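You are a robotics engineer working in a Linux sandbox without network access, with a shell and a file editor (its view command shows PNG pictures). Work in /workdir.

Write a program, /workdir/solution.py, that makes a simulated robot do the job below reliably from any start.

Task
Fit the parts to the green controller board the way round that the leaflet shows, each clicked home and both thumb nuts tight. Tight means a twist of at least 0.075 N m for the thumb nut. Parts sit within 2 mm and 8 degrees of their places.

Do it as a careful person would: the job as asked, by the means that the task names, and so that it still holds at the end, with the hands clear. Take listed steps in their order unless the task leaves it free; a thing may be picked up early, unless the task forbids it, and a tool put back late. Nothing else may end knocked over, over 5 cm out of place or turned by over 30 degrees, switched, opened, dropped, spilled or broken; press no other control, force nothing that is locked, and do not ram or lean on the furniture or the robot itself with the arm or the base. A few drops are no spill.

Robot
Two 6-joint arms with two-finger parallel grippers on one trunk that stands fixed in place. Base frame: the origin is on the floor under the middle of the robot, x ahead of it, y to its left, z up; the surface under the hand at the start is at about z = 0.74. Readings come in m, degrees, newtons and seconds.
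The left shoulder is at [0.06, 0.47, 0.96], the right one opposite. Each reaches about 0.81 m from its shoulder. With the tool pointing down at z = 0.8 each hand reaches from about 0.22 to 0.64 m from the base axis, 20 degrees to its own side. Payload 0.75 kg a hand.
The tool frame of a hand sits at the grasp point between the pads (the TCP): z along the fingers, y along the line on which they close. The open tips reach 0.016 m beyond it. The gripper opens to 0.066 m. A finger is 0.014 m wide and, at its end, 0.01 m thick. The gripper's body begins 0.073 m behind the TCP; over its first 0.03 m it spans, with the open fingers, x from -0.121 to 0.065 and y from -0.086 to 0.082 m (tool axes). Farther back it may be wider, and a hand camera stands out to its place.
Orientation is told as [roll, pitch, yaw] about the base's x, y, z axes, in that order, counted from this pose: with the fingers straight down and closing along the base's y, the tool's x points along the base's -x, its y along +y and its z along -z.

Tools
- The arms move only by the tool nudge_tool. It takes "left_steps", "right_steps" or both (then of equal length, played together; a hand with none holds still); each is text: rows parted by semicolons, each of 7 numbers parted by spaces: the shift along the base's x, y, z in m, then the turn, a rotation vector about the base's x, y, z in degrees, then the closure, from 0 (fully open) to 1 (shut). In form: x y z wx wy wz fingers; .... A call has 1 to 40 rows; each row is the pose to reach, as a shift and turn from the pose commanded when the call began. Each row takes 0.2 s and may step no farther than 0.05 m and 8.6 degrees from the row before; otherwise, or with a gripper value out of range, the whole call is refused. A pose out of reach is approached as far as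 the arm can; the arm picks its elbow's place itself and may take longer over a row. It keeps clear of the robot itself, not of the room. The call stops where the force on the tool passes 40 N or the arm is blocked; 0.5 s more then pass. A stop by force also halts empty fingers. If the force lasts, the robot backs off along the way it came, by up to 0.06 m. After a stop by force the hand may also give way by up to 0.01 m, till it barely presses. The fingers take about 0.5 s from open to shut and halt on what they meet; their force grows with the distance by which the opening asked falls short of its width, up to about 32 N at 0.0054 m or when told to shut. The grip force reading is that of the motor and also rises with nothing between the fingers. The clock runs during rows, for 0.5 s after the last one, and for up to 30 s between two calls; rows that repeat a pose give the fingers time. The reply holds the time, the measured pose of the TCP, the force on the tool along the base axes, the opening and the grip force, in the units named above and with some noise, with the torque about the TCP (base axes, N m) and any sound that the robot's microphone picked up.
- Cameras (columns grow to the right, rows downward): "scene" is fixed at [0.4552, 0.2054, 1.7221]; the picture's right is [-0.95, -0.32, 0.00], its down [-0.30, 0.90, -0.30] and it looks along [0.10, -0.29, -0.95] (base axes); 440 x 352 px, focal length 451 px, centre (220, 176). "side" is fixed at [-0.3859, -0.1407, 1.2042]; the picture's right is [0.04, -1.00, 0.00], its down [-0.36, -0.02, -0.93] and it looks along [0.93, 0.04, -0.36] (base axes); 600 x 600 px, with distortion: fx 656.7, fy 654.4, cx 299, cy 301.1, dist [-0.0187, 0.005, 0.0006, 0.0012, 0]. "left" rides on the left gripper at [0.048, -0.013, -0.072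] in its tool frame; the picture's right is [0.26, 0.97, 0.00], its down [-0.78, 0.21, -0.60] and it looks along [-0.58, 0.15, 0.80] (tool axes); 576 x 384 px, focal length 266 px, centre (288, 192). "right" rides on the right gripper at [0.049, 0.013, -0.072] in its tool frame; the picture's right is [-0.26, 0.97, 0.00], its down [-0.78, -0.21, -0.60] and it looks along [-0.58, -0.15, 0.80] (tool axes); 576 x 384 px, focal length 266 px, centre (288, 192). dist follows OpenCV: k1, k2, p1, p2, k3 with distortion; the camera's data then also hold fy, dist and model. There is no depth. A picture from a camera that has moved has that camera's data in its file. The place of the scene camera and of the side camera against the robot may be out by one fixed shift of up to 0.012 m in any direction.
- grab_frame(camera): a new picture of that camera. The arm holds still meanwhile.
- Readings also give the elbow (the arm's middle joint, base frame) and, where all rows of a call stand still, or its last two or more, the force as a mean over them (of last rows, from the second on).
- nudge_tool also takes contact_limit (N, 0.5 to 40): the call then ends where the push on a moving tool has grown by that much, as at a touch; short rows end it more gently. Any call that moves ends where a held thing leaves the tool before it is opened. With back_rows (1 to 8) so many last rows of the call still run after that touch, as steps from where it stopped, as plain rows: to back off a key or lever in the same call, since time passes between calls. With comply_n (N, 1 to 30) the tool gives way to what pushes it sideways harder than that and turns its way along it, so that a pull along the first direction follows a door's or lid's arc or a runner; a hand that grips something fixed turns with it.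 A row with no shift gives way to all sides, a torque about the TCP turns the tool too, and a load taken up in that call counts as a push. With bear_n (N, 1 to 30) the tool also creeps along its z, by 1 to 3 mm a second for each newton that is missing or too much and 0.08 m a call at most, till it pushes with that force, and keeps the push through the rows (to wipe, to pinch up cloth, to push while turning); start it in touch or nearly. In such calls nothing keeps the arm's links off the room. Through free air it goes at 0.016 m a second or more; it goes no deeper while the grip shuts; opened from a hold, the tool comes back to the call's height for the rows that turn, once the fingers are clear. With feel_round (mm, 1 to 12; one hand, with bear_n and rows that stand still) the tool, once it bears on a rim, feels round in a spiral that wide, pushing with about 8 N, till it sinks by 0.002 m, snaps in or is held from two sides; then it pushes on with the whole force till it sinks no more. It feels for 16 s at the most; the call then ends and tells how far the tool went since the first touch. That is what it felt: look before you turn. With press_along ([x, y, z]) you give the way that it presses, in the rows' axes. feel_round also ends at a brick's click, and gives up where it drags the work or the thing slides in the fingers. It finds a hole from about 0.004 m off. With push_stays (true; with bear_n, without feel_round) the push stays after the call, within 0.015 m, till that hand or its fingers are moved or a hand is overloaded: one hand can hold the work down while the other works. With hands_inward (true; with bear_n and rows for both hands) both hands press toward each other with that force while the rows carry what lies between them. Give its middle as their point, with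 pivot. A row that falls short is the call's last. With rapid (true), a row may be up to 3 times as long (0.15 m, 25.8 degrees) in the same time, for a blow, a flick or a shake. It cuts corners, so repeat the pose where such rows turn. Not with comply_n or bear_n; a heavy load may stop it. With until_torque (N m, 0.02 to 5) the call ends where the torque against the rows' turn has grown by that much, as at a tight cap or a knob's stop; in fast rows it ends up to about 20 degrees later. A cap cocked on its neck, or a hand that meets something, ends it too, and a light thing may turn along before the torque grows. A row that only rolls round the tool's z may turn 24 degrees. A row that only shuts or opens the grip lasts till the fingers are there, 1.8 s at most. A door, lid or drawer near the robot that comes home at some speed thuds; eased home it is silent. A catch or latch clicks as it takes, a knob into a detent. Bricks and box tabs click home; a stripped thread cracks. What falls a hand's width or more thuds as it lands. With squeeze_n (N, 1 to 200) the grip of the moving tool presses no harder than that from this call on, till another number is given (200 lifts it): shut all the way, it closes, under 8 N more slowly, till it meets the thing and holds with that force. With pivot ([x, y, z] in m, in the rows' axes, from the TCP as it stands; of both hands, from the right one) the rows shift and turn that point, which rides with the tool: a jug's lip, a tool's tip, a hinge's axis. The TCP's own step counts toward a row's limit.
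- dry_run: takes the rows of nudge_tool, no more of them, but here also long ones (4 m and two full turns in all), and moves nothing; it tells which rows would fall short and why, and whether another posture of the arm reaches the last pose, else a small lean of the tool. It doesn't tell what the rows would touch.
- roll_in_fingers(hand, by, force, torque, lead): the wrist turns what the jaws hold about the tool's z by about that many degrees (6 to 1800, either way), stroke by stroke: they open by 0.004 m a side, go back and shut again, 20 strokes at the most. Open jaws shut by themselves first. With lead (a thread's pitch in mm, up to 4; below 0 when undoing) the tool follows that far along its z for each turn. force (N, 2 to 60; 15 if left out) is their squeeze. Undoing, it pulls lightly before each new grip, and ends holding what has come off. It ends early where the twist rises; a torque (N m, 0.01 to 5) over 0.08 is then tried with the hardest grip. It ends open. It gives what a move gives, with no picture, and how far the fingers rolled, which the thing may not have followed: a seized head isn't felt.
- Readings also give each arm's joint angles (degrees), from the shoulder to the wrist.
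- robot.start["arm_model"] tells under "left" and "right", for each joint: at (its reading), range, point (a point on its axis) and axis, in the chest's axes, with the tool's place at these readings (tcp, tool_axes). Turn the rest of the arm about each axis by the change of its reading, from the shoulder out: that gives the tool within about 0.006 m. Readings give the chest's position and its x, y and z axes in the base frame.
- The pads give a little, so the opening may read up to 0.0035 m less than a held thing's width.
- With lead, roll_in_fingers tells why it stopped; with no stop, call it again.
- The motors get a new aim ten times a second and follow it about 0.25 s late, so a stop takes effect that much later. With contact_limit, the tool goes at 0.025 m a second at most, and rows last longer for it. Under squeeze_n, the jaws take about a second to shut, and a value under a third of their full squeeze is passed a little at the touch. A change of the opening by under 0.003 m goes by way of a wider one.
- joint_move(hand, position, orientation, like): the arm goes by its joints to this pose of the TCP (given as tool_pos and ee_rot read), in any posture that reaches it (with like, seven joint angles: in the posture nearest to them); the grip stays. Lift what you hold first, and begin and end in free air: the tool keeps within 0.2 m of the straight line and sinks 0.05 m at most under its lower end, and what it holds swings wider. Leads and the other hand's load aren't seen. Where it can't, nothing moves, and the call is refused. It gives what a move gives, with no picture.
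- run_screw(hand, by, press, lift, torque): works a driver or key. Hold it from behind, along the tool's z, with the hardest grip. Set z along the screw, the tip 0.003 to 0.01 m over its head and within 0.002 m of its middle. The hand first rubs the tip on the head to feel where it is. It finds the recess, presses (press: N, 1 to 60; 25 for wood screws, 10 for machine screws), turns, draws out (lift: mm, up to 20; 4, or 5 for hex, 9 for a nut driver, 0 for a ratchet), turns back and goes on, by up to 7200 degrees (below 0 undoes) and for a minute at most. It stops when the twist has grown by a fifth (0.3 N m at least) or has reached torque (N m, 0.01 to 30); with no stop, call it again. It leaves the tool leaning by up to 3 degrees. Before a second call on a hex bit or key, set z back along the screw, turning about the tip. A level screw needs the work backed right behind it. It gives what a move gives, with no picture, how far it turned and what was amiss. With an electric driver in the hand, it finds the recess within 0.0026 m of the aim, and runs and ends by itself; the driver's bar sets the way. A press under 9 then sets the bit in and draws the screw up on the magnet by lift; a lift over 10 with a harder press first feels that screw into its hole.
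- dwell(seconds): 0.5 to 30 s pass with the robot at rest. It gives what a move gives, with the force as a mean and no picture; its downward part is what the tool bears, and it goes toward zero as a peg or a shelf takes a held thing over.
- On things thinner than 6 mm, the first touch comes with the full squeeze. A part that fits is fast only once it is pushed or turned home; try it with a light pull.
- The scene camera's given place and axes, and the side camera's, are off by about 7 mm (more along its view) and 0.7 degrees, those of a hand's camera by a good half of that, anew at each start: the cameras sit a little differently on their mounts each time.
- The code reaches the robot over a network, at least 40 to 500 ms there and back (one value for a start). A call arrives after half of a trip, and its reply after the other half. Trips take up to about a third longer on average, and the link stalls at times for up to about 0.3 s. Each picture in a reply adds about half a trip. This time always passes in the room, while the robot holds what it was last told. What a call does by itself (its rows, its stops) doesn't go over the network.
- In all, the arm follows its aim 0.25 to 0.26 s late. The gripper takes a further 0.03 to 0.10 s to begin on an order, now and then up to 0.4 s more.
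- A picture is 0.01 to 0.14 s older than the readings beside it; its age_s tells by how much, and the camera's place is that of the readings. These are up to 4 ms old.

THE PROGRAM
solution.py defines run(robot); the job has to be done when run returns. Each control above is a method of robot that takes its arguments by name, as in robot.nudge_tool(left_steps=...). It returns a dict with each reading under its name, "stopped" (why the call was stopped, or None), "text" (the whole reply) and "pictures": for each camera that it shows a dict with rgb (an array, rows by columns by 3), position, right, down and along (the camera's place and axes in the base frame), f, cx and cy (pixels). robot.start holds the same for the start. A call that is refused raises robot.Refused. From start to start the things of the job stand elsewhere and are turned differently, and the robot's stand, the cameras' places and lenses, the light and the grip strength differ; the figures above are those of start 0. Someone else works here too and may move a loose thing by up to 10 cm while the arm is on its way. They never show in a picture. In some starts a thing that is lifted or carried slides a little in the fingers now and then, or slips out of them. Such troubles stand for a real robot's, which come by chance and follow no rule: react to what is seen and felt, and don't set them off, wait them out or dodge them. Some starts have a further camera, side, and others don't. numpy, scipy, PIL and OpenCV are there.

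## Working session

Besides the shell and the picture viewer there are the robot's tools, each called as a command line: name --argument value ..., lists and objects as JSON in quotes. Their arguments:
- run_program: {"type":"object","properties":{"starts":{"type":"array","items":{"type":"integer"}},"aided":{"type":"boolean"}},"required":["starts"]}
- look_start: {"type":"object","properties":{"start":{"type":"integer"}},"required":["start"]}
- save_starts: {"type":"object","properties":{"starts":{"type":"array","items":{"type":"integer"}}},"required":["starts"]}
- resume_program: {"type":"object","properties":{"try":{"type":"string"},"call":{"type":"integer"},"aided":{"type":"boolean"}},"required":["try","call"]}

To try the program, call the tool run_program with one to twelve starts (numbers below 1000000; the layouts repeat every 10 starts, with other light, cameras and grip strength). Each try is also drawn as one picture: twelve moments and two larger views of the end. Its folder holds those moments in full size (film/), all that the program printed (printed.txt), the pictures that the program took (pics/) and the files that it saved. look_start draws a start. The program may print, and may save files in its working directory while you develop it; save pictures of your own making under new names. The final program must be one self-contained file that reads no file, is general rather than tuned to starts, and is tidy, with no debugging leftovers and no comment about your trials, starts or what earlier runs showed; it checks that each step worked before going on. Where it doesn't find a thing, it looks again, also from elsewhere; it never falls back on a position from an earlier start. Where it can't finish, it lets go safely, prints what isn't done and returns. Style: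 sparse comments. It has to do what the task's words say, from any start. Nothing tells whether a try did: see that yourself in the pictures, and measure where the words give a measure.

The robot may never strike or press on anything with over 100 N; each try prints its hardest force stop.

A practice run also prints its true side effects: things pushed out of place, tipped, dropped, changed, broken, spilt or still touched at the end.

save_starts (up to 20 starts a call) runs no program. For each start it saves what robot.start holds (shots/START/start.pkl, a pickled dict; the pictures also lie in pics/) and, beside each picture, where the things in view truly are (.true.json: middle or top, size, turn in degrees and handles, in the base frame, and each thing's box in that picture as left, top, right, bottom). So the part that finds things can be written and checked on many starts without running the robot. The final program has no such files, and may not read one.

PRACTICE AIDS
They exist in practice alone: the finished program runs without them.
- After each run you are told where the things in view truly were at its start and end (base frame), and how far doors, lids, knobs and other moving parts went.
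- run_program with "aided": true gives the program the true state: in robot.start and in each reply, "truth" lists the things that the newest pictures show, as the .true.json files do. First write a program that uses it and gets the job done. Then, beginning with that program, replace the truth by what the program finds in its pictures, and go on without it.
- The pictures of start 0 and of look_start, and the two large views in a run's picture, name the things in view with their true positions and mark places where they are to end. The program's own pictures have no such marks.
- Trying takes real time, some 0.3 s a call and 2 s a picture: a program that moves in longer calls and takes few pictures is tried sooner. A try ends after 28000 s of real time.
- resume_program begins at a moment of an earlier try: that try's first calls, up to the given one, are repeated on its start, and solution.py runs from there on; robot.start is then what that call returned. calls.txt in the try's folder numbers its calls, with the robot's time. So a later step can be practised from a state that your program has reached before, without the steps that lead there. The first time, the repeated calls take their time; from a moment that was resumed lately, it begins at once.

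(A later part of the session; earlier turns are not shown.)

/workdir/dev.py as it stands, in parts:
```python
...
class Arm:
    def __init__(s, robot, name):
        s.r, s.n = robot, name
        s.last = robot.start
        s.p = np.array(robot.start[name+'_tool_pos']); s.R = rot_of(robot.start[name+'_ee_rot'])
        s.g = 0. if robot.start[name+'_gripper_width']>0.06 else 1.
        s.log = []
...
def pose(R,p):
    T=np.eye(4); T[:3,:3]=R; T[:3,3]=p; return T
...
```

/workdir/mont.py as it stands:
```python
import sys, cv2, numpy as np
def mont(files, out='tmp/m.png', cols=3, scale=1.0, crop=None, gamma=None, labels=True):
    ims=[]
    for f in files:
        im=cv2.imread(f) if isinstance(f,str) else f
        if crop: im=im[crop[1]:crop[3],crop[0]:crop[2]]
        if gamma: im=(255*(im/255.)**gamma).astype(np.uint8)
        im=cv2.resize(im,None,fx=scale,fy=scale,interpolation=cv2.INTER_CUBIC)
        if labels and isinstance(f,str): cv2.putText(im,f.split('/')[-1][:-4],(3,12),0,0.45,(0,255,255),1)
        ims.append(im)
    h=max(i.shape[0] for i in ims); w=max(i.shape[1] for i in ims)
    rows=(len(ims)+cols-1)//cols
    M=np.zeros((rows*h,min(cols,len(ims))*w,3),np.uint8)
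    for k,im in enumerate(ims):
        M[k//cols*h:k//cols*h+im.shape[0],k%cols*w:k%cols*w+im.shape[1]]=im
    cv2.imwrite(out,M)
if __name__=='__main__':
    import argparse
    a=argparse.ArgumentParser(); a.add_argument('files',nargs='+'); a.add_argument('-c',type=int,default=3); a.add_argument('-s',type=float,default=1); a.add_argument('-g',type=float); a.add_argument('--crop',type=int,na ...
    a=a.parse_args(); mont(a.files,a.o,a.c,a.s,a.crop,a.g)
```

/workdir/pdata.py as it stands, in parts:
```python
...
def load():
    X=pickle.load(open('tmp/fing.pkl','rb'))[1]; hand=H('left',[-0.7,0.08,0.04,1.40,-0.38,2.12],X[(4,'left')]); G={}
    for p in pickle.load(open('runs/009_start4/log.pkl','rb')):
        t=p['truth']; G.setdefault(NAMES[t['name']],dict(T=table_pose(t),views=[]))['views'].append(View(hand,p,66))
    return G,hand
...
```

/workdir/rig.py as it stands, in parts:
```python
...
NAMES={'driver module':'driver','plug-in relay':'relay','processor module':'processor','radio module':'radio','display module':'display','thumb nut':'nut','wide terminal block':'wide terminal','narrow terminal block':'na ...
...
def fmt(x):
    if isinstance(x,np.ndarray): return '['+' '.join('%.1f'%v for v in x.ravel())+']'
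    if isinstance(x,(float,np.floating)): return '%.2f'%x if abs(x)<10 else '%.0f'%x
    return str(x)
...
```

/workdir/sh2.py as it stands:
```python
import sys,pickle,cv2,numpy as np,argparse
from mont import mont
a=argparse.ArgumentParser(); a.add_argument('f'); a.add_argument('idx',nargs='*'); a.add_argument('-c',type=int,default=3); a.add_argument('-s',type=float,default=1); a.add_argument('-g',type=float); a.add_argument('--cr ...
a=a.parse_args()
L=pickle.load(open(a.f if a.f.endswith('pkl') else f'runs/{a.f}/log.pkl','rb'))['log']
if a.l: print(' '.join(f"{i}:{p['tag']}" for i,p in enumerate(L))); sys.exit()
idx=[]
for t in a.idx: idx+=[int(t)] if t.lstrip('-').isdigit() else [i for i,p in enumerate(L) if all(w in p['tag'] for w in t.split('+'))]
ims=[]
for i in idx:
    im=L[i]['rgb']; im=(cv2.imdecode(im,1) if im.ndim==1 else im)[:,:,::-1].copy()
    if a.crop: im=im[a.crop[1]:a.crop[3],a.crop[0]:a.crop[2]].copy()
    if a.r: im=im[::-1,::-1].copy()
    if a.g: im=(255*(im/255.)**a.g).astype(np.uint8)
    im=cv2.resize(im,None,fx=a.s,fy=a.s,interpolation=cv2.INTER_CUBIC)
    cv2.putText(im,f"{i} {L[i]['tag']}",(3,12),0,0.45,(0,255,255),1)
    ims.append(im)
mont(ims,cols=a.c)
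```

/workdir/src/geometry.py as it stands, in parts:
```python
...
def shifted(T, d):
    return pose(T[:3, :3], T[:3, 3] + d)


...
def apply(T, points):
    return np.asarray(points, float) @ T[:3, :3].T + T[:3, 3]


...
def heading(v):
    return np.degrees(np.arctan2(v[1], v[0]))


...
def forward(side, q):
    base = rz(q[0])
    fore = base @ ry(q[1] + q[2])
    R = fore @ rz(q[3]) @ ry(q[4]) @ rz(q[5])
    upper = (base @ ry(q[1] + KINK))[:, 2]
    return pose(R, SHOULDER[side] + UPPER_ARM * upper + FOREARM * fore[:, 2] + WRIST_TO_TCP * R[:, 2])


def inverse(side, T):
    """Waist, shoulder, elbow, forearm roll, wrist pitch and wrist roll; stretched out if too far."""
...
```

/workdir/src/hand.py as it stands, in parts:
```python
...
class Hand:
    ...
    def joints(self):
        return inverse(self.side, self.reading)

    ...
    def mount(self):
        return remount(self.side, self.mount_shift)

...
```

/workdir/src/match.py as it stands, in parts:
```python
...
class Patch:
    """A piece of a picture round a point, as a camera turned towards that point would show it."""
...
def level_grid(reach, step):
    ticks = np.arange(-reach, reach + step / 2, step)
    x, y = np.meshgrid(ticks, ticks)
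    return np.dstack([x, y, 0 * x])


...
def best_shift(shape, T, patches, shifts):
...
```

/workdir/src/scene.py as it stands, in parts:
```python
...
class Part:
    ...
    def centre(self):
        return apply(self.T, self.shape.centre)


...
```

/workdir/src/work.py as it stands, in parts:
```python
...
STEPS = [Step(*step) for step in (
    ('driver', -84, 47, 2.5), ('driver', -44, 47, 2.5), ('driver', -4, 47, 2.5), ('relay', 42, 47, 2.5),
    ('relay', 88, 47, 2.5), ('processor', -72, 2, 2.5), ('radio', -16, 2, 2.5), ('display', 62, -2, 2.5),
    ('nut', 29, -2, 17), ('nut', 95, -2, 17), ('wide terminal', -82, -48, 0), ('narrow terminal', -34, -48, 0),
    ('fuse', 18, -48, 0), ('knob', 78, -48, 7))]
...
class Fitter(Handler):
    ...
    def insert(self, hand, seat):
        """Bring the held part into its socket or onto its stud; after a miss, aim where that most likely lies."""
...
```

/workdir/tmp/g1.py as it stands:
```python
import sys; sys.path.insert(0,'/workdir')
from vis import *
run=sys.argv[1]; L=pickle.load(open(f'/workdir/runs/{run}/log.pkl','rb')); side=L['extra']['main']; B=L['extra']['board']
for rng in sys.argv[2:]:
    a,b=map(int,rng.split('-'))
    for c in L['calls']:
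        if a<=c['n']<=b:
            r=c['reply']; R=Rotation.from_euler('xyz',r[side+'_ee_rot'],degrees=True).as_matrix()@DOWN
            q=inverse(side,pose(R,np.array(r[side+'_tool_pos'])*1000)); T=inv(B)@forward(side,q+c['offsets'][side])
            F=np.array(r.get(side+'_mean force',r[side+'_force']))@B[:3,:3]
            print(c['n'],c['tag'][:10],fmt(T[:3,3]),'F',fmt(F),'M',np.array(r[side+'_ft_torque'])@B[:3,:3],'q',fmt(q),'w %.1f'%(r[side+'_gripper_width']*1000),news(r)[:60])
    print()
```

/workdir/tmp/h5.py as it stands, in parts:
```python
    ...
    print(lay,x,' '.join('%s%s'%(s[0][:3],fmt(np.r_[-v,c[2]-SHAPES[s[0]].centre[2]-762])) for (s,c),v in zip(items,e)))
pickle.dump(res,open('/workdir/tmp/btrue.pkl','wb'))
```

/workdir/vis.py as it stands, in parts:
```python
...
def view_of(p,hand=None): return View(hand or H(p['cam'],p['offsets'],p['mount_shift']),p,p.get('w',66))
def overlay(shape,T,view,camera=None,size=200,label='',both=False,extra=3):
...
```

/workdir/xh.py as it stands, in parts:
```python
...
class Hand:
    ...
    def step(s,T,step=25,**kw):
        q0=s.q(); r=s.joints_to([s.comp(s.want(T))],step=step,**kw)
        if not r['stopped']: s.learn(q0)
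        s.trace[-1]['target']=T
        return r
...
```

```bash
cd /workdir; for s in 40 41 42 43 44 45 46 47 48 49; do echo -n "$s: "; grep -E "^[0-9]+ +[0-9]+ (True|False) " runs/029_start$s/notes.txt | awk '{if($2>1200) printf "%s%s ", $2, ($3=="True"?"T(" $4 ")":"")}'; echo; done; echo; awk '$1>=480 && $1<=545' runs/029_start45/notes.txt | sed 's/  */ /g' | cut -c1-100; awk '$1>=470 && $1<=490' runs/029_start46/notes.txt | sed 's/  */ /g' | cut -c1-100
```

```text
40: 1500 1800 2100 2400T(-132) 1500 1800 2100T(131) 2400T(-136) 2700T(-138) 
41: 1500 1800 2100 2400T(-140) 1500 1800 2100T(140) 2400T(-104) 
42: 1500 1800 2100T(128) 2400T(-120) 1500 1800 2100 2400T(-146) 
43: 1500 1800 2100 2400T(-134) 1500 1800 2100T(48) 2400T(-22) 
44: 1500 1800 2100T(129) 2400T(-111) 1500 1800 2100 2400T(-130) 
45: 1500 1800 2100T(134) 2400T(-133) 2700T(-21) 1500T(-106) 1800 2100 2400T(95) 
46: 1500 1800 2100 2400T(-139) 1500 1800 2100 2400T(-146) 
47: 1500 1800 2100 2400T(-147) 1500 1800 2100 2400T(-138) 
48: 1500 1800 2100T(128) 2400T(-92) 1500 1800 2100T(125) 2400T(-128) 
49: 1500 1800 2100 2400T(-134) 1500 1800 2100 2400T(-129) 

481 down [-0.2 -0.3 -0.2] 0.05
482 sight 744 0.81 [0.2 0.3 -0.2]
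483 width -1.10 0.54
484 hand 604 0.75 -0.30
487 hand 545 0.66 -0.30
487 board 49 [-0.2 -0.0 -0.3 0.3 0.0 -0.0]
491 over [0.8 0.5 -0.3] [0.0 0.0 0.0]
492 in [0.6 -0.1 7.2] 8.80
493 0 [0.6 -0.1 7.0] 11 False
494 5 [0.6 -0.2 6.4] 17 False
495 5 [0.6 -0.6 5.9] 18 False
495 MISS
499 hand 537 0.64 0.20
499 board 52 [-0.2 -0.0 -0.5 0.2 0.1 -0.1]
503 over [0.0 0.2 -0.2] [0.5 0.5 0.0]
504 in [0.4 1.6 7.9] 8.30
505 0 [1.3 2.4 8.0] 10 False
506 5 [1.5 2.9 7.8] 15 False
507 5 [1.3 2.8 7.7] 18 False
508 5 [1.2 2.8 7.7] 20 False
508 MISS
512 hand 538 0.64 -0.20
512 board 49 [-0.2 0.1 -0.3 0.3 0.1 -0.1]
516 over [-0.7 -0.1 -0.5] [0.5 0.5 0.0]
517 in [-1.1 1.3 7.0] 6.20
518 0 [-0.5 1.2 6.7] 11 False
519 5 [-0.8 1.5 6.4] 13 False
520 5 [-0.9 1.7 6.2] 16 False
521 5 [-0.9 1.8 6.1] 20 False
521 MISS
525 hand 541 0.64 0.20
525 board 48 [-0.2 0.1 -0.5 0.2 0.1 -0.0]
529 over [-0.2 0.5 -0.7] [0.2 0.5 0.0]
530 in [0.4 1.3 7.8] 10
531 0 [1.6 1.7 8.0] 10 False
532 5 [1.6 1.7 7.9] 12 False
533 5 [1.6 1.7 7.9] 14 False
534 5 [1.6 1.7 7.8] 17 False
535 5 [1.8 1.2 6.5] 22 False
535 MISS
535 SETBACK row 1 steps farther than a row can; nothing moved
539 hand 469 0.64 0.20
543 set down [0.1 -1.1 -0.5]
471 hand 83 0.52 0.10
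471 board 25 [-0.0 -0.0 -0.2 0.1 -0.2 -0.0]
475 over [0.6 0.0 0.8] [0.0 0.0 0.0]
476 in [0.4 -0.5 5.3] 5.70
477 0 [-0.2 -0.6 4.2] 9.10 False
478 5 [-0.4 -0.4 1.0] 12 False
479 5 [-0.4 -0.4 1.0] 16 False
480 5 [-0.4 -0.4 0.9] 18 False
481 5 [-0.3 -0.4 1.0] 17 False
482 5 [-0.5 -0.4 0.8] 25 False
482 SETBACK row 1 steps farther than a row can; nothing moved
486 hand 119 0.55 0.30
490 set down [1.4 0.4 -0.8]
```

```bash
cd /workdir; awk '$1>=385 && $1<=480 || $1>=543 && $1<=580' runs/029_start45/notes.txt | sed 's/  */ /g' | cut -c1-100; python - <<'E'
from vis import *
L=load('029_start45')
for i,p in enumerate(L['log']):
    if 440<p['n']<580:
        t=[(t['centre'],t['yaw'],t['tilt']) for t in p['truth'] if 'relay' in t['name'] and abs(t['centre'][1]-0.161)>0.003]
        print(i,p['n'],p['tag'],t)
E
python tmp/g1.py 029_start45 488-495 500-508 | cut -c1-150
```

```text
390 inspect relay 170 0.31 [17.4 4.7 3.6]
390 SETBACK the relay is not where it was
440 inspect relay 468 0.69 [0.1 -0.6 2.0]
440 plan relay left False 10 24 [444.4 -59.2 755.3]
445 sight 678 0.77 [0.2 -0.8 0.1]
454 down [-0.2 0.6 -2.2] -0.67
455 sight 711 0.80 [0.4 -0.2 0.0]
456 width 0.20 -0.83
457 hand 606 0.59 0.10
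460 hand 513 0.58 -0.30
464 set down [1.4 -1.3 1.6]
472 inspect relay 611 0.73 [0.5 -1.4 -10.3]
472 plan relay left True 0.93 18 [427.2 -19.8 755.3]
477 sight 685 0.78 [-0.3 0.2 0.8]
543 set down [0.1 -1.1 -0.5]
551 inspect relay 556 0.77 [-0.7 3.2 1.6]
553 plan relay left True 1.15 18 [381.5 168.3 755.3]
558 sight 423 0.73 [0.2 -0.4 0.1]
562 down [-0.1 -0.4 -0.7] 0.39
563 sight 488 0.75 [-0.2 0.0 -0.1]
564 width -0.90 0.48
565 hand 375 0.68 1.20
568 hand 415 0.72 0.60
568 board 29 [-0.2 -0.1 -0.3 -0.0 -0.2 -0.1]
572 over [-0.0 0.2 -0.5] [0.0 0.0 0.0]
573 in [0.3 0.6 7.1] 7.40
574 0 [0.2 1.3 6.2] 9.60 False
575 5 [0.5 1.4 5.4] 15 False
576 5 [0.1 0.7 1.9] 10 True
580 placed 1.02 0.67 [0.2 0.0]
580 STEP 5 processor
49 445 hover relay [([0.444, -0.06, 0.755], 179.0, 0)]
50 455 down relay [([0.444, -0.06, 0.755], 179.0, 0)]
51 457 shut relay [([0.444, -0.06, 0.755], 178.0, 0)]
52 460 over relay [([0.429, -0.02, 0.827], -150.0, 0)]
53 472 inspect relay [([0.428, -0.021, 0.755], -150.0, 0)]
54 477 hover relay [([0.428, -0.021, 0.755], -150.0, 0)]
55 482 down relay [([0.428, -0.021, 0.755], -150.0, 0)]
56 484 shut relay [([0.428, -0.022, 0.755], -150.0, 0)]
57 487 over relay [([0.57, 0.116, 0.825], -90.0, 1)]
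58 499 over relay [([0.57, 0.115, 0.827], -90.0, 0)]
59 512 over relay [([0.57, 0.115, 0.826], -90.0, 0)]
60 525 over relay [([0.57, 0.116, 0.826], -90.0, 0)]
61 539 over relay [([0.381, 0.17, 0.828], -180.0, 0)]
62 551 inspect relay [([0.382, 0.167, 0.755], -179.0, 0)]
63 558 hover relay [([0.382, 0.167, 0.755], -179.0, 0)]
64 563 down relay [([0.382, 0.167, 0.755], -179.0, 0)]
65 565 shut relay [([0.382, 0.167, 0.755], -178.0, 0)]
66 568 over relay [([0.569, 0.117, 0.825], -90.0, 0)]
488 over relay [87.3 46.1 61.8] F [1.1 3.4 3.3] M [-0.27  0.12  0.04] q [-38.5 54.4 49.7 13.0 61.9 -43.9] w 26.9 
489 over relay [87.7 47.4 55.1] F [1.4 1.9 3.4] M [-0.29  0.14  0.05] q [-38.5 55.0 49.9 13.2 60.9 -44.2] w 26.9 
490 over relay [88.0 47.8 47.7] F [2.1 2.6 3.3] M [-0.28  0.18  0.08] q [-38.5 55.7 49.9 13.3 60.1 -44.4] w 26.9 
491 over relay [88.3 46.8 41.8] F [3.1 3.7 5.0] M [-0.27  0.15  0.04] q [-38.6 56.0 50.4 13.4 59.3 -44.7] w 26.9 
492 push relay [88.4 47.5 40.2] F [2.1 1.8 8.8] M [-0.35  0.21  0.08] q [-38.6 56.2 50.5 13.6 58.9 -44.7] w 26.9 
493 push relay [88.4 47.5 40.0] F [-2.5 -3.8 11.2] M [-0.46  0.33  0.12] q [-38.6 56.2 50.5 13.6 58.9 -44.7] w 26.9 
494 push relay [88.4 47.5 39.4] F [1.1 0.2 17.0] M [-0.51  0.36  0.11] q [-38.6 56.1 50.9 13.8 58.5 -44.8] w 26.9 
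495 push relay [88.4 47.1 38.9] F [-4.1 -6.9 18.3] M [-0.02  0.01 -0.06] q [-38.7 56.0 51.1 14.0 58.3 -45.3] w 26.9 

500 over relay [85.7 46.6 61.1] F [2.7 3.4 3.5] M [-0.29  0.14  0.05] q [-38.4 54.3 49.9 13.0 61.8 -44.1] w 26.9 
501 over relay [87.5 48.2 56.0] F [2.6 2.3 3.9] M [-0.21  0.26  0.06] q [-38.4 54.8 50.0 13.1 60.6 -44.2] w 26.9 
502 over relay [87.9 48.6 48.1] F [2.8 3.7 4.8] M [-0.24  0.18  0.06] q [-38.4 55.6 49.9 13.0 59.9 -44.4] w 26.9 
503 over relay [87.5 48.2 41.7] F [3.2 3.7 3.6] M [-0.3   0.19  0.05] q [-38.3 55.9 50.8 13.2 58.7 -44.6] w 26.9 
504 push relay [88.2 49.3 40.9] F [-1.8 -1.7 8.3] M [-0.35  0.21  0.08] q [-38.4 56.1 50.6 13.4 58.4 -44.9] w 26.9 
505 push relay [88.6 50.6 41.0] F [2.0 1.1 10.0] M [-0.34  0.28  0.1 ] q [-38.3 56.1 50.5 13.5 58.1 -45.0] w 26.9 
506 push relay [88.8 51.2 40.8] F [1.5 1.2 15.3] M [-0.07  0.05 -0.01] q [-38.4 56.1 50.8 13.7 57.7 -45.0] w 26.9 
507 push relay [88.6 51.1 40.7] F [9.9 10.7 17.9] M [-0.25  0.2   0.07] q [-38.4 56.0 50.9 13.9 57.6 -45.3] w 26.9 
508 push relay [88.5 51.1 40.7] F [4.3 5.6 19.8] M [-0.13  0.14  0.03] q [-38.4 56.0 51.0 13.8 57.5 -45.2] w 26.9 
```

```bash
cd /workdir; python sh2.py 029_start45 57 58 66 67 -c 2 -r -s 2 --crop 140 110 440 340 -g 0.7
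```

```text
(no output)
```

View /workdir/tmp/m.png

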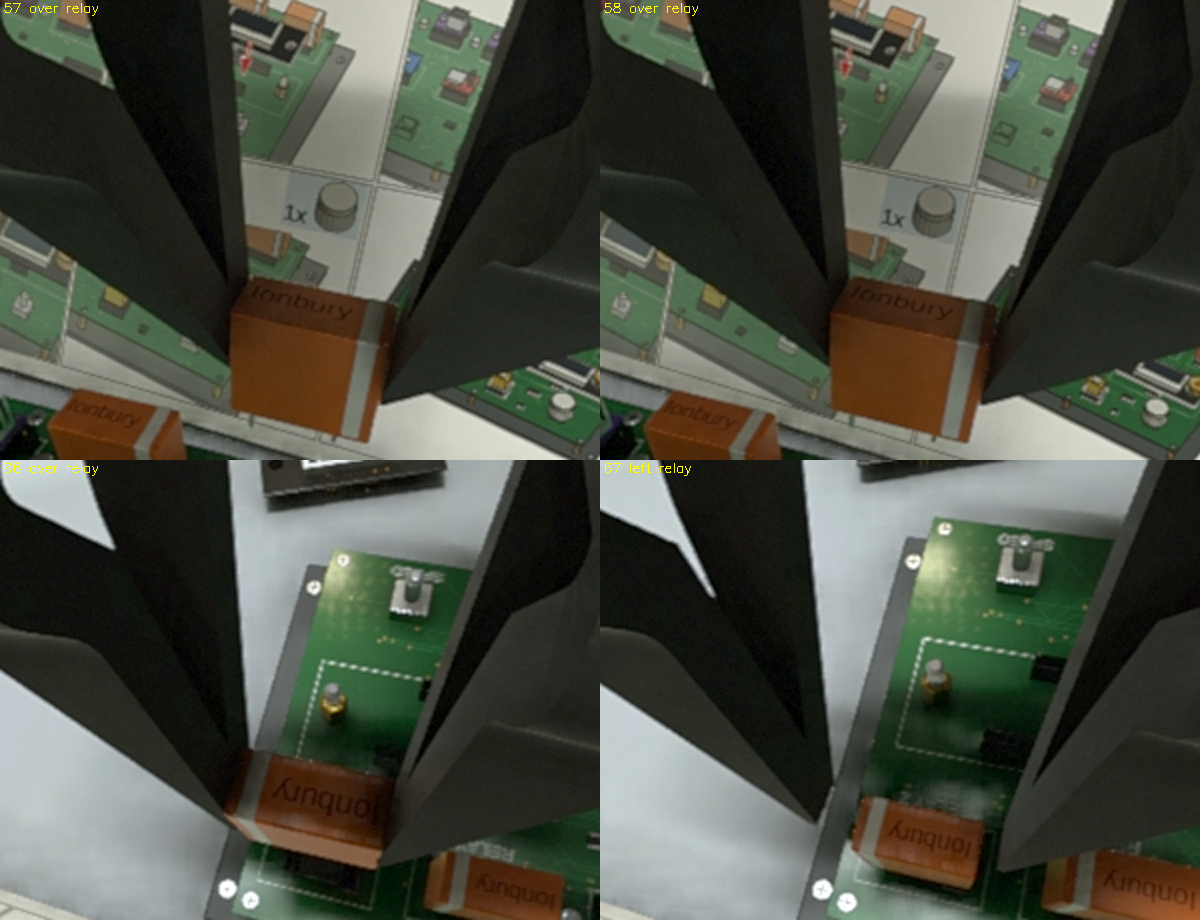

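```bash
cd /workdir; cat > tmp/j2.py <<'E'
"""estimated vs true place of the held part at the 'over' picture, and the reading at the snap"""
import sys,glob; sys.path.insert(0,'/workdir')
from vis import *
from work import *
BT=pickle.load(open('/workdir/tmp/btrue.pkl','rb'))
rows=[]
for d in sorted(glob.glob(f'/workdir/runs/{sys.argv[1]}*/log.pkl')):
    run=d.split('/')[-2]; L=pickle.load(open(d,'rb')); side=L['extra']['main']; calls={c['n']:c for c in L['calls']}; pics={p['n']:p for p in L['log']}
    def tool(c):
        r=c['reply']; R=Rotation.from_euler('xyz',r[side+'_ee_rot'],degrees=True).as_matrix()@DOWN
        return forward(side,inverse(side,pose(R,np.array(r[side+'_tool_pos'])*1000))+c['offsets'][side])
    cur=None
    for l in open(d.replace('log.pkl','notes.txt')):
        w=l.replace('[',' ').replace(']',' ').split(); n=int(w[0])
        if w[1]=='STEP': step=STEPS[int(w[2])]; B=pickle.load(open(d.replace('log.pkl',f'cp_{w[2]}.pkl'),'rb'))[0].board
        if w[1]=='waists': B=None
        if w[1]=='board': p=pics[n]; corr=np.array(w[3:6],float); reg=w[2]!='None'
        if w[1]=='in':
            if B is None: B=L['extra']['board']
            U=inv(B)@tool(calls[n]); T=shifted(U,-np.array(w[2:5],float)); sh=SHAPES[step.name]
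            c=apply(inv(T),np.array(step[1:])+corr+sh.centre)
            p['rgb']=np.zeros((384,576,3),np.uint8); v=view_of(p); W=inv(B)@v.tool
            est=apply(W,c)-corr
            t=max((t for t in p['truth'] if NAMES.get(t['name'])==step.name),key=lambda t:t['centre'][2])
            true=apply(inv(BT[int(run[-1])]),np.array(t['centre'])*1000)
            los=W[:3,:3]@(c-v.hand.mount[:3,3]); los/=norm(los); ex=los*(1,1,0); ex=W[:3,0]*(1,1,0)*-1; ex/=norm(ex); ey=np.cross((0,0,1),ex)
            e=est-true
            cur=dict(run=run[-2:],n=n,name=step.name,lean=np.degrees(np.arcsin(-W[2,0]))*np.sign(1),e=np.array([e@ex,e@ey,e[2]]),los=np.degrees(np.arccos(-los[2])),z=None,tilt=t['tilt'],q2=v.joints[2]); rows.append(cur)
        if w[1] in('0','5') and w[-1]=='True' and cur: cur['z']=float(w[4]); cur=None
for name in SHAPES:
    R=[r for r in rows if r['name']==name]; E=np.array([r['e'] for r in R]); z=[r['z'] for r in R if r['z'] is not None]
    print(name[:6],len(R),'mean',E.mean(0),'sd',E.std(0),'snap z',np.percentile(z,[0,50,100]) if z else '')
for r in rows:
    if r['name']=='relay' or norm(r['e'][:2])>1.3: print(r['run'],r['n'],r['name'][:5],'lean %d los %d q2 %d'%(r['lean'],r['los'],r['q2']),fmt(r['e']),r['z'],r['tilt'])
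E
python tmp/j2.py 029; python -c "
import pickle;print(pickle.load(open('tmp/btrue.pkl','rb'))[5])"
```

```text
[[ 7.86347185e-04  9.99999691e-01  0.00000000e+00  5.22997182e+02]
 [-9.99999691e-01  7.86347185e-04  0.00000000e+00  2.02348517e+02]
 [ 0.00000000e+00  0.00000000e+00  1.00000000e+00  7.62000000e+02]
 [ 0.00000000e+00  0.00000000e+00  0.00000000e+00  1.00000000e+00]]Traceback (most recent call last):
  File "/workdir/tmp/j2.py", line 25, in <module>
    true=apply(inv(BT[int(run[-1])]),np.array(t['centre'])*1000)
                   ~~^^^^^^^^^^^^^^
KeyError: 0
```

```bash
cd /workdir; python - <<'E'
from vis import *
from work import *
import glob
# true board poses from the seated parts' true centres
BT=pickle.load(open('tmp/btrue.pkl','rb')); print({k:(v[:2,3].round(2),round(heading(v[:3,0]),2)) for k,v in BT.items()})
groups={0:[0,1,2,8],3:[3],6:[6],9:[9],4:[4,5,7]}
for g,ls in groups.items():
    if g in (3,6): continue
    P=[];Q=[]
    for l in ls:
        L=pickle.load(open(f'runs/029_start4{l}/log.pkl','rb')); B=L['extra']['board']
        last={}
        for p in L['log'][-12:]:
            for t in p['truth']:
                if t['name'] in NAMES and t['centre'][2]>0.765:
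                    c=np.array(t['centre'])*1000; n=NAMES[t['name']]
                    s=min((s for s in STEPS if s.name==n),key=lambda s:norm(apply(B,s[1:])[:2]-c[:2]))
                    if c[2]<783: last[s]=c
        for s,c in last.items(): P.append(np.array(s[1:3])+SHAPES[s.name].centre[:2]); Q.append(c[:2])
    P=np.array(P);Q=np.array(Q)
    f=lambda x:(P@rz(x[2])[:2,:2].T+x[:2]-Q).ravel()
    x=least_squares(f,[*B[:2,3],heading(B[:3,0])]).x; print(g,len(P),x,f(x).std())
    for l in ls:
        if l not in BT: BT[l]=pose(rz(x[2]),(*x[:2],762))
pickle.dump(BT,open('tmp/btrue.pkl','wb'))
E
python tmp/j2.py 029
```

```text
{2: (array([ 512.92, -227.12]), np.float64(-135.13)), 3: (array([ 477.56, -191.42]), np.float64(-135.36)), 5: (array([523.  , 202.35]), np.float64(-89.95)), 6: (array([ 583.68, -155.92]), np.float64(-135.18)), 7: (array([523.01, 202.81]), np.float64(-90.04)), 8: (array([ 512.93, -226.89]), np.float64(-135.06))}
0 56 [ 512.94 -226.9  -135.09] 0.34561524618367845
9 14 [ 548.22 -191.41 -135.08] 0.31126527084859434
4 42 [522.99 202.82 -90.08] 0.2835649350525487
driver 24 mean [ 0.01 -0.17  0.02] sd [0.34 0.46 0.67] snap z [-2.2 -0.6  2.2]
relay 20 mean [-0.29 -0.16  0.44] sd [0.87 0.52 1.04] snap z [-0.9   0.55  2.5 ]
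proces 8 mean [ 0.02  0.19 -0.06] sd [0.59 0.52 0.71] snap z [-0.9 -0.5  0.7]
radio 8 mean [-0.12 -0.02  0.34] sd [0.3  0.36 0.5 ] snap z [-0.6   0.35  0.9 ]
displa 8 mean [ 0.27 -0.18 -0.62] sd [0.55 0.5  0.93] snap z [-2.8 -0.5 -0.1]
nut 17 mean [-0.16 -0.31  0.16] sd [0.49 0.46 0.43] snap z 
wide t 8 mean [-0.2  -0.05  0.24] sd [0.74 0.31 0.61] snap z [0.  0.5 1.5]
narrow 8 mean [-0.   -0.14 -0.1 ] sd [0.62 0.24 0.29] snap z [-0.1   0.35  1.3 ]
fuse 8 mean [-0.11  0.06 -0.03] sd [0.48 0.33 0.39] snap z [-1.   0.1  1.3]
knob 8 mean [-0.34 -0.25  0.25] sd [0.4  0.45 0.59] snap z [-0.9   0.15  0.7 ]
40 230 relay lean -5 los 20 q2 74 [-0.7 0.1 -0.3] 0.8 1
40 281 relay lean -6 los 20 q2 97 [-0.1 0.8 -0.3] 0.4 0
41 210 relay lean 0 los 27 q2 79 [-0.8 0.4 0.8] 1.5 1
41 240 relay lean 0 los 27 q2 92 [-0.4 0.1 1.6] 0.6 0
42 263 relay lean 0 los 26 q2 78 [-0.3 -0.6 -0.2] 2.5 1
42 323 relay lean 0 los 27 q2 93 [1.1 0.1 -0.3] 0.3 0
44 268 relay lean 11 los 41 q2 45 [-0.5 -0.2 0.7] 1.0 1
44 367 relay lean 18 los 46 q2 47 [1.6 0.4 -0.5] 0.1 0
45 286 relay lean 3 los 33 q2 30 [0.2 -0.5 0.1] 0.9 1
45 492 relay lean 17 los 46 q2 47 [-1.4 -0.9 1.9] None 1
45 504 relay lean 18 los 45 q2 47 [-1.4 -0.8 1.5] None 0
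45 517 relay lean 18 los 46 q2 48 [-1.2 -0.1 1.9] None 0
45 530 relay lean 18 los 46 q2 49 [-1.6 -0.6 1.9] None 0
45 573 relay lean -18 los 12 q2 51 [-0.7 0.5 2.2] 1.9 0
47 242 relay lean 11 los 39 q2 46 [1.0 -0.5 -1.1] -0.9 0
47 277 relay lean 17 los 44 q2 41 [-0.3 -0.9 0.3] 0.5 0
47 378 displ lean 2 los 31 q2 46 [1.6 -0.6 -2.6] -2.8 0
47 410 nut lean 0 los 27 q2 52 [1.1 -0.8 -1.1] None 0
47 673 wide  lean 0 los 27 q2 90 [-1.7 -0.1 1.1] 1.5 1
48 244 relay lean 0 los 28 q2 81 [-0.7 0.5 0.7] 1.7 0
48 274 relay lean 0 los 28 q2 95 [0.9 0.3 -0.5] 0.5 1
49 229 relay lean 0 los 29 q2 62 [0.1 -0.5 -0.5] -0.3 0
49 287 relay lean 6 los 33 q2 85 [-0.6 -0.6 -0.9] -0.5 4
```

```bash
cd /workdir; cat > tmp/j3.py <<'E'
"""does the apparent size tell the distance of a held part?"""
import sys,glob; sys.path.insert(0,'/workdir')
from vis import *
from work import *
BT=pickle.load(open('/workdir/tmp/btrue.pkl','rb'))
rows=[]
for d in sorted(glob.glob(f'/workdir/runs/{sys.argv[1]}*/log.pkl')):
    run=d.split('/')[-2]; L=load(run); side=L['extra']['main']; calls={c['n']:c for c in L['calls']}; pics={p['n']:p for p in L['log']}
    def tool(c):
        r=c['reply']; R=Rotation.from_euler('xyz',r[side+'_ee_rot'],degrees=True).as_matrix()@DOWN
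        return forward(side,inverse(side,pose(R,np.array(r[side+'_tool_pos'])*1000))+c['offsets'][side])
    for l in open(d.replace('log.pkl','notes.txt')):
        w=l.replace('[',' ').replace(']',' ').split(); n=int(w[0])
        if w[1]=='STEP': step=STEPS[int(w[2])]; B=pickle.load(open(d.replace('log.pkl',f'cp_{w[2]}.pkl'),'rb'))[0].board
        if w[1]=='waists': B=L['extra']['board']
        if w[1]=='board': p=pics[n]; corr=np.array(w[3:6],float); reg=w[2]!='None'
        if w[1]=='in' and reg:
            U=inv(B)@tool(calls[n]); T=shifted(U,-np.array(w[2:5],float)); sh=SHAPES[step.name]
            v=view_of(p); W=inv(B)@v.tool
            H=inv(T)@pose(None,np.array(step[1:])+corr)
            t=max((t for t in p['truth'] if NAMES.get(t['name'])==step.name),key=lambda t:t['centre'][2])
            true=apply(inv(BT[int(run[-1])]),np.array(t['centre'])*1000)
            c=apply(H,sh.centre); los=c-v.hand.mount[:3,3]; los/=norm(los)
            e=W[:3,:3].T@(true-(apply(W,c)-corr))
            P=Patch(v,v.hand.mount,c,sh.radius+7,sh.radius/45)
            a=np.cross((0,1,0),los); a/=norm(a); b=np.cross(los,a)
            ds=np.arange(-6,6.1,1.5); M=[best_shift(sh,shifted(H,los*x),[P],level_grid(2,0.1)@(a,b,0*a)) for x in ds]
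            s=np.array([m.score for m in M]); s2=np.array([m.share for m in M]); out=[]
            for y in (s,s2):
                i=int(np.clip(y.argmax(),2,len(ds)-3)); k=np.polyfit(ds[i-2:i+3],y[i-2:i+3],2); out.append(np.clip(-k[1]/(2*k[0]),-6,6) if k[0]<0 else np.nan)
            rows.append(dict(run=run[-2:],name=step.name,true=e@los,fit=out,across=abs((inv(H))[0,1])>0.7))
pickle.dump(rows,open('/workdir/tmp/j3.pkl','wb'))
for name in SHAPES:
    R=[r for r in rows if r['name']==name]; t=np.array([r['true'] for r in R]); f=np.array([r['fit'] for r in R])
    print(name[:6],len(R),'true sd %.2f'%t.std(),'fit-true mean',np.nanmean(f-t[:,None],0),'sd',np.nanstd(f-t[:,None],0))
print([(r['run'],int(r['across']),round(r['true'],1),round(r['fit'][0],1),round(r['fit'][1],1)) for r in rows if r['name']=='relay'].__repr__().replace('np.float64',''))
E
time python tmp/j3.py 029
```

```text
driver 23 true sd 0.65 fit-true mean [-0.96 -0.84] sd [1.31 1.82]
relay 20 true sd 1.29 fit-true mean [0.65 1.95] sd [2.1  1.44]
proces 6 true sd 0.96 fit-true mean [-0.68 -0.12] sd [0.82 1.05]
radio 8 true sd 0.50 fit-true mean [-0.58 -0.12] sd [1.76 1.65]
displa 5 true sd 0.69 fit-true mean [0.51 0.64] sd [0.51 0.47]
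nut 11 true sd 0.38 fit-true mean [-0.88  2.31] sd [2.52 2.72]
wide t 6 true sd 0.65 fit-true mean [-1.22  1.1 ] sd [2.15 1.32]
narrow 8 true sd 0.50 fit-true mean [-1.59  4.61] sd [2.45 1.22]
fuse 8 true sd 0.55 fit-true mean [-0.92  2.59] sd [1.9  0.91]
knob 8 true sd 0.53 fit-true mean [0.16 0.2 ] sd [0.97 0.95]
[('40', 0, (-0.1), (0.2), (1.1)), ('40', 1, (-0.2), (-1.2), (0.1)), ('41', 0, (1.1), (-0.5), (1.2)), ('41', 0, (1.6), (-0.5), (1.8)), ('42', 0, (-0.1), (-1.7), (0.4)), ('42', 0, (-0.7), (-0.5), (1.0)), ('44', 0, (0.9), (1.8), (3.2)), ('44', 1, (-1.5), (1.2), (1.9)), ('45', 0, (0.1), (1.1), (2.7)), ('45', 1, (2.4), (6.0), (6.0)), ('45', 1, (2.1), (6.0), (6.0)), ('45', 1, (2.2), (6.0), (6.0)), ('45', 1, (2.5), (6.0), (6.0)), ('45', 1, (2.3), (-1.6), (1.0)), ('47', 1, (-1.4), (0.1), (1.5)), ('47', 1, (0.6), (2.9), (4.0)), ('48', 0, (1.0), (0.3), (2.4)), ('48', 1, (-0.8), (-0.3), (1.8)), ('49', 0, (-0.6), (-0.8), (0.8)), ('49', 0, (-0.6), (-1.0), (0.6))]
real	0m43.332s
user	0m42.516s
sys	0m0.988s
```

```bash
cd /workdir; awk '$1>=515 && $1<=585' runs/029_start47/notes.txt | sed 's/  */ /g' | cut -c1-100;  python - <<'E'
from vis import *
from work import *
L=load('029_start47'); ims=[]
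for i,p in enumerate(L['log']):
    if 515<p['n']<585 or 390<p['n']<405:
        T=[t for t in p['truth'] if 'nut' in t['name']]
        print(i,p['n'],p['tag'],[(t['centre'],t['yaw'],t['tilt']) for t in T])
        v=view_of(p)
        if T:
            t=min(T,key=lambda t:norm(np.array(t['centre'])*1000-v.tool[:3,3])); U=pose(None,np.array(t['centre'])*1000-SHAPES['nut'].centre)
            ims.append(overlay(SHAPES['nut'],U,v,label=f"{p['n']} {p['tag']}",both=True,extra=6))
mont(ims,cols=3)
E
```

```text
516 STEP 9 nut
520 inspect nut 222 0.72 [-0.0 -0.8 0.0]
520 plan nut left False 8.66 30 [465.1 -69.7 746.6]
525 sight 213 0.64 [-0.8 3.0 0.0]
529 down [0.3 -1.1 1.4] -3.00
530 sight 187 0.50 [-2.0 1.8 0.0]
531 width -1.30 -3.00
532 hand 181 0.57 0.20
535 hand 151 0.59 0.10
539 set down [1.3 -1.7 3.0]
549 inspect nut 209 0.75 [-0.6 0.2 -0.0]
552 plan nut left True 1.29 3.00 [405.4 -4.3 746.6]
555 sight 228 0.58 [-1.1 1.3 -0.0]
559 down [-0.6 -0.1 -0.4] -2.11
560 sight 226 0.51 [-1.1 0.7 -0.0]
561 width -1.00 -2.93
562 hand 182 0.44 0.60
565 hand 190 0.54 -0.10
565 board 36 [0.7 0.2 -1.8 0.7 0.0 0.0]
569 over [0.3 -0.7 0.5] [0.0 0.0 0.0]
570 in [-0.3 -1.3 1.0] 9.30
573 pull -1.10 -6.90
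574 pull -1.02 -12
575 pull -1.02 -16
579 placed 1.30 0.76 [-0.1 -0.5]
580 strokes 4.50 [-38.7 58.5 45.0 3.3 74.5 1.3] -150 150
69 395 hover nut [([0.372, 0.34, 0.746], -3.0, 0), ([0.467, -0.061, 0.746], -40.0, 0)]
70 400 down nut [([0.372, 0.34, 0.746], -3.0, 0), ([0.467, -0.061, 0.746], -40.0, 0)]
71 402 shut nut [([0.372, 0.339, 0.746], -3.0, 0), ([0.467, -0.061, 0.746], -40.0, 0)]
74 520 inspect nut [([0.521, 0.174, 0.781], -14.0, 0), ([0.467, -0.061, 0.746], -40.0, 0)]
75 525 hover nut [([0.521, 0.174, 0.781], -14.0, 0), ([0.467, -0.061, 0.746], -40.0, 0)]
76 530 down nut [([0.521, 0.174, 0.781], -14.0, 0), ([0.467, -0.061, 0.746], -40.0, 0)]
77 532 shut nut [([0.521, 0.174, 0.781], -14.0, 0), ([0.467, -0.061, 0.747], -41.0, 0)]
78 535 over nut [([0.521, 0.174, 0.781], -14.0, 0), ([0.406, 0.004, 0.832], -1.0, 0)]
79 549 inspect nut [([0.521, 0.174, 0.781], -14.0, 0), ([0.404, 0.004, 0.746], -1.0, 0)]
80 555 hover nut [([0.521, 0.174, 0.781], -14.0, 0), ([0.404, 0.004, 0.746], -1.0, 0)]
81 560 down nut [([0.521, 0.174, 0.781], -14.0, 0), ([0.404, 0.004, 0.746], -1.0, 0)]
82 562 shut nut [([0.521, 0.174, 0.781], -14.0, 0), ([0.405, 0.004, 0.746], -1.0, 0)]
83 565 over nut [([0.521, 0.174, 0.781], -14.0, 0), ([0.522, 0.11, 0.827], 27.0, 1)]
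84 579 left nut [([0.521, 0.174, 0.781], -14.0, 0), ([0.521, 0.108, 0.786], -74.0, 0)]
```

View /workdir/tmp/m.png

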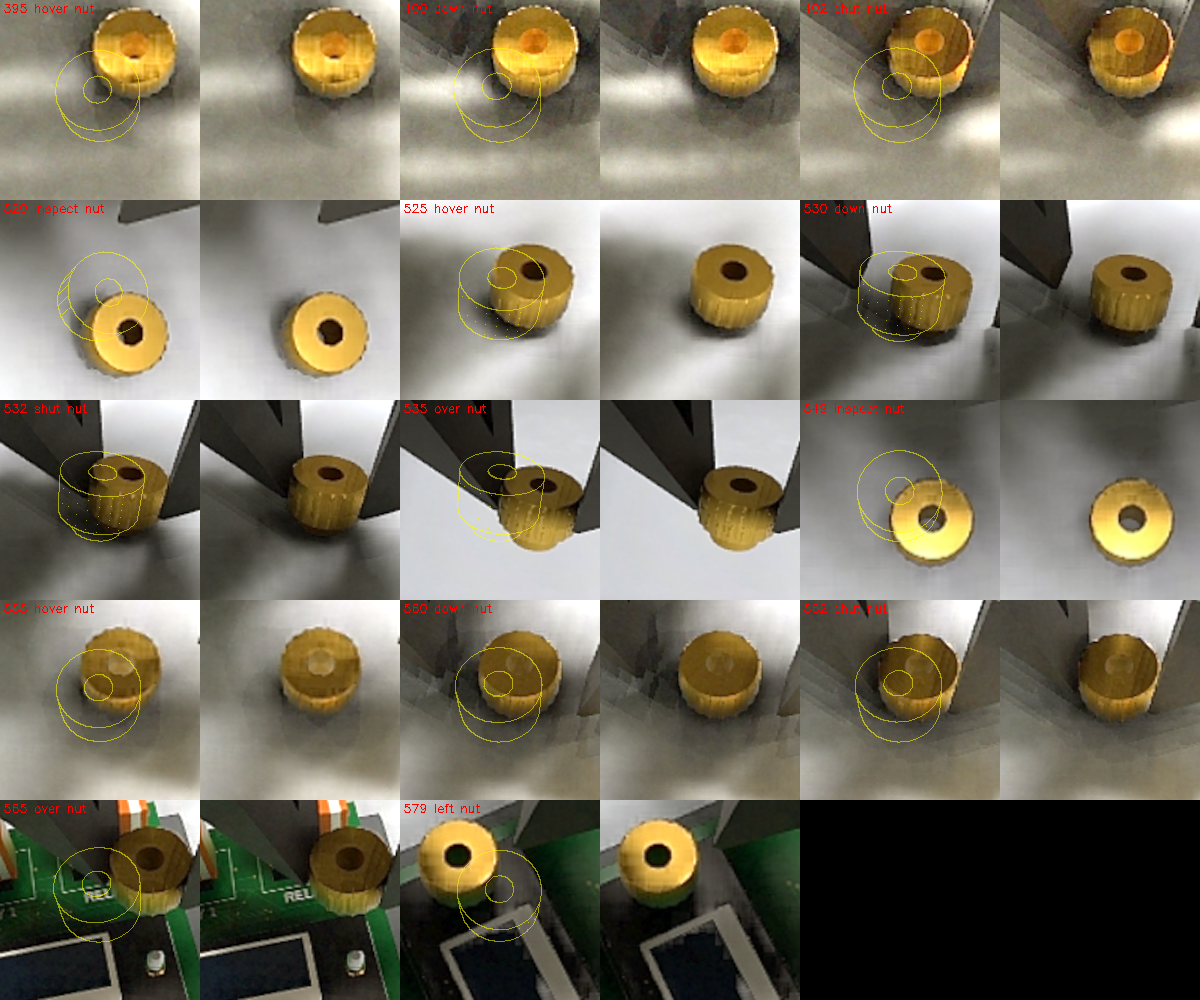

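```bash
cd /workdir; f(){ awk -v a=$2 -v b=$3 '$1>=a && $1<=b' runs/029_start$1/notes.txt | sed 's/  */ /g' | cut -c1-110 | grep -v -E "^[0-9]+ (0|5|hand|board) "; echo; }; f 46 950 1125; f 41 672 700; f 41 285 325; f 48 145 180;  f 40 640 680; python tmp/g1.py 029_start40 655-663 | cut -c1-170; python tmp/g1.py 029_start45 782-788 | cut -c1-170
```

```text
950 inspect wide terminal 219 0.65 [-0.1 0.7 -0.3]
950 plan wide terminal right True 2.04 30 [491.3 -44.8 751.5]
955 sight 299 0.64 [-0.0 -0.2 0.2]
959 down [1.1 0.7 -0.5] -0.03
960 sight 313 0.60 [0.0 0.2 -0.1]
961 width -0.95 0.10
979 over [0.3 -0.5 -0.8] [0.0 0.0 0.0]
980 in [0.0 -0.2 6.7] 4.40
986 placed 1.22 0.59 [0.4 0.4]
986 STEP 11 narrow terminal
990 inspect narrow terminal 175 0.63 [-0.2 0.4 0.2]
990 plan narrow terminal right False 7.06 18 [459.9 33.8 751.5]
995 sight 181 0.63 [0.3 -0.1 -0.7]
999 down [0.0 -0.0 -0.3] -0.04
1000 sight 172 0.54 [-0.0 0.2 -0.8]
1001 width -0.60 -0.07
1005 SLID 1.51
1009 set down [0.8 0.3 0.7]
1017 inspect narrow terminal 175 0.60 [-0.1 -0.9 -0.2]
1017 plan narrow terminal right False 6.72 18 [510.6 -24.9 751.5]
1022 sight 181 0.61 [0.2 -0.1 1.2]
1036 down [0.5 1.2 2.7] 0.05
1037 sight 171 0.52 [-0.1 -0.1 -1.8]
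1038 width -1.00 0.24
1046 set down [-0.7 -0.4 -2.4]
1054 inspect narrow terminal 21 0.38 [-0.3 -2.0 -2.1]
1054 plan narrow terminal right False 6.37 12 [496.7 -44.4 751.5]
1059 sight 173 0.56 [0.0 1.2 3.4]
1073 down [1.9 0.6 3.4] -0.42
1073 SETBACK the fingers did not get round the narrow terminal
1077 inspect narrow terminal 152 0.55 [0.3 -0.1 -0.7]
1077 plan narrow terminal right False 7.02 12 [495.5 -44.1 751.5]
1082 sight 130 0.65 [-0.0 -0.2 -0.5]
1086 down [0.3 -0.5 -1.3] -0.33
1087 sight 131 0.63 [0.1 -0.6 -0.2]
1088 width -0.80 -0.62
1096 set down [1.2 0.9 0.9]
1111 inspect narrow terminal 136 0.62 [0.3 -1.0 -0.9]
1118 plan narrow terminal right True 0.91 18 [338.4 -98.6 751.5]
1123 sight 165 0.60 [0.5 0.1 -1.0]

674 STEP 10 wide terminal
679 inspect wide terminal 129 0.54 [-1.8 -0.4 -1.1]
679 plan wide terminal right True inf 3.00 [543.0 128.2 751.5]
679 SETBACK the wide terminal is out of reach
683 inspect wide terminal 242 0.74 [0.3 0.0 0.4]
683 plan wide terminal right True inf 3.00 [542.7 128.1 751.5]
683 SETBACK the wide terminal is out of reach

288 sight 244 0.72 [0.3 -0.1 -0.7]
302 down [2.3 1.9 4.2] -0.33
302 SETBACK the fingers did not get round the radio
306 inspect radio 282 0.75 [-0.5 -0.2 0.2]
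306 plan radio right False 18 36 [627.3 -63.1 751.5]
311 sight 245 0.72 [0.6 0.2 -0.1]
315 down [0.7 0.0 -0.2] -0.49
316 sight 203 0.68 [0.4 -0.0 -0.0]
317 width -1.30 -0.30
325 set down [0.9 1.2 0.5]

145 sight 52 0.48 [-0.2 -0.4 0.2]
159 down [-1.8 -2.0 -4.3] -0.20
159 SETBACK the fingers did not get round the driver
163 inspect driver 90 0.61 [0.2 0.3 0.1]
163 plan driver right False 16 42 [637.9 -63.0 751.0]
168 sight 51 0.48 [0.2 -0.0 0.0]
172 down [0.7 0.2 0.7] 0.24
173 sight 43 0.51 [-0.2 0.0 -0.1]
174 width -1.10 0.06

642 2100 True 131 0.02
651 centre [0.2 -0.0 0.5]
653 grip 16 [-0.3 0.2 -0.5]
655 2400 True -136 0.04
659 grip 16 [-1.0 0.3 -0.3]
661 SETBACK the arm stopped short: stopped in row 7 (right hand): the held thing left the tool; the commanded 
662 strokes 0.00 [25.0 28.1 103.2 0.1 47.6 1.5] -150 150
671 centre [0.6 0.3 1.1]
673 grip 16 [-0.3 -0.4 -1.2]
675 2700 True -138 -0.02
679 grip 16 [-0.2 -0.3 -1.1]

655 tighten [95.3 -3.4 36.1] F [1.2 0.6 7.1] M [-0.06 -0.1   0.04] q [25.2 28.0 103.4 -0.1 47.4 -136.1] w 15.7 
656 tighten [95.3 -3.4 36.2] F [-0.2 -0.2 -0.4] M [ 0.04 -0.01  0.05] q [25.2 28.0 103.3 -0.2 47.5 -136.0] w 15.7 
657 tighten [95.3 -3.4 36.2] F [-2.0 0.1 -0.1] M [ 0.01 -0.18  0.06] q [25.2 28.0 103.4 -0.1 47.4 -136.1] w 24.4 
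658 tighten [95.8 -3.6 36.2] F [5.0 -2.0 -1.2] M [0.15 0.33 0.02] q [25.2 28.0 103.4 -0.0 47.6 -149.5] w 24.4 
659 tighten [95.8 -3.4 36.3] F [-0.9 0.1 -0.2] M [ 0.01 -0.18 -0.06] q [25.2 28.0 103.3 -0.0 47.6 -150.0] w 15.6 
660 tighten [80.9 -5.1 41.6] F [3.1 -1.4 0.5] M [ 0.01  0.26 -0.08] q [25.9 27.9 102.3 0.3 45.9 -2.8] w 0.0 stopped in row 7 (right hand): the held thing left the tool;
661 tighten [80.9 -5.1 41.5] F [-0.1 0.2 6.7] M [-0.04 -0.07 -0.04] q [25.9 27.9 102.3 0.3 45.9 -2.9] w 0.0 
662 free [82.0 -5.8 81.1] F [-0.3 0.1 -7.9] M [0.14 0.23 0.06] q [25.9 23.2 101.1 0.4 51.8 -2.9] w 0.0 
663 tighten [81.3 -6.2 82.4] F [-0.1 0.1 -7.6] M [0.2  0.16 0.08] q [26.0 23.2 100.9 0.5 52.1 -2.8] w 25.0 

782 tighten [26.9 -2.3 35.7] F [-0.2 -1.4 0.0] M [ 0.04  0.2  -0.08] q [-32.6 49.5 62.3 0.1 67.8 -132.6] w 15.7 
783 tighten [27.2 -2.5 35.8] F [-1.4 -2.7 -0.7] M [ 0.28 -0.16  0.04] q [-32.6 49.6 62.2 -0.0 67.9 -132.5] w 24.6 
784 tighten [27.2 -2.3 35.8] F [-3.5 -5.7 -0.2] M [ 0.16 -0.12 -0.02] q [-32.6 49.5 62.3 0.0 67.8 -149.2] w 24.6 
785 tighten [27.4 -2.7 35.7] F [4.6 6.1 3.0] M [-0.38  0.17 -0.03] q [-32.6 49.4 62.5 -0.0 67.6 -149.6] w 15.5 
786 tighten [21.4 14.9 39.7] F [4.7 9.2 -0.4] M [-0.23  0.28 -0.06] q [-31.4 49.4 61.8 0.8 65.3 -5.1] w 0.0 stopped in row 7 (left hand): the held thing left the tool; 
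787 tighten [21.6 14.7 39.3] F [-1.1 0.8 5.8] M [-0.18  0.06  0.05] q [-31.4 49.4 61.8 0.8 65.3 -5.3] w 0.0 
788 free [21.5 14.3 82.4] F [-0.3 -0.2 -6.4] M [ 0.28 -0.09 -0.03] q [-31.5 46.0 59.8 0.9 70.8 -5.4] w 0.0 
```

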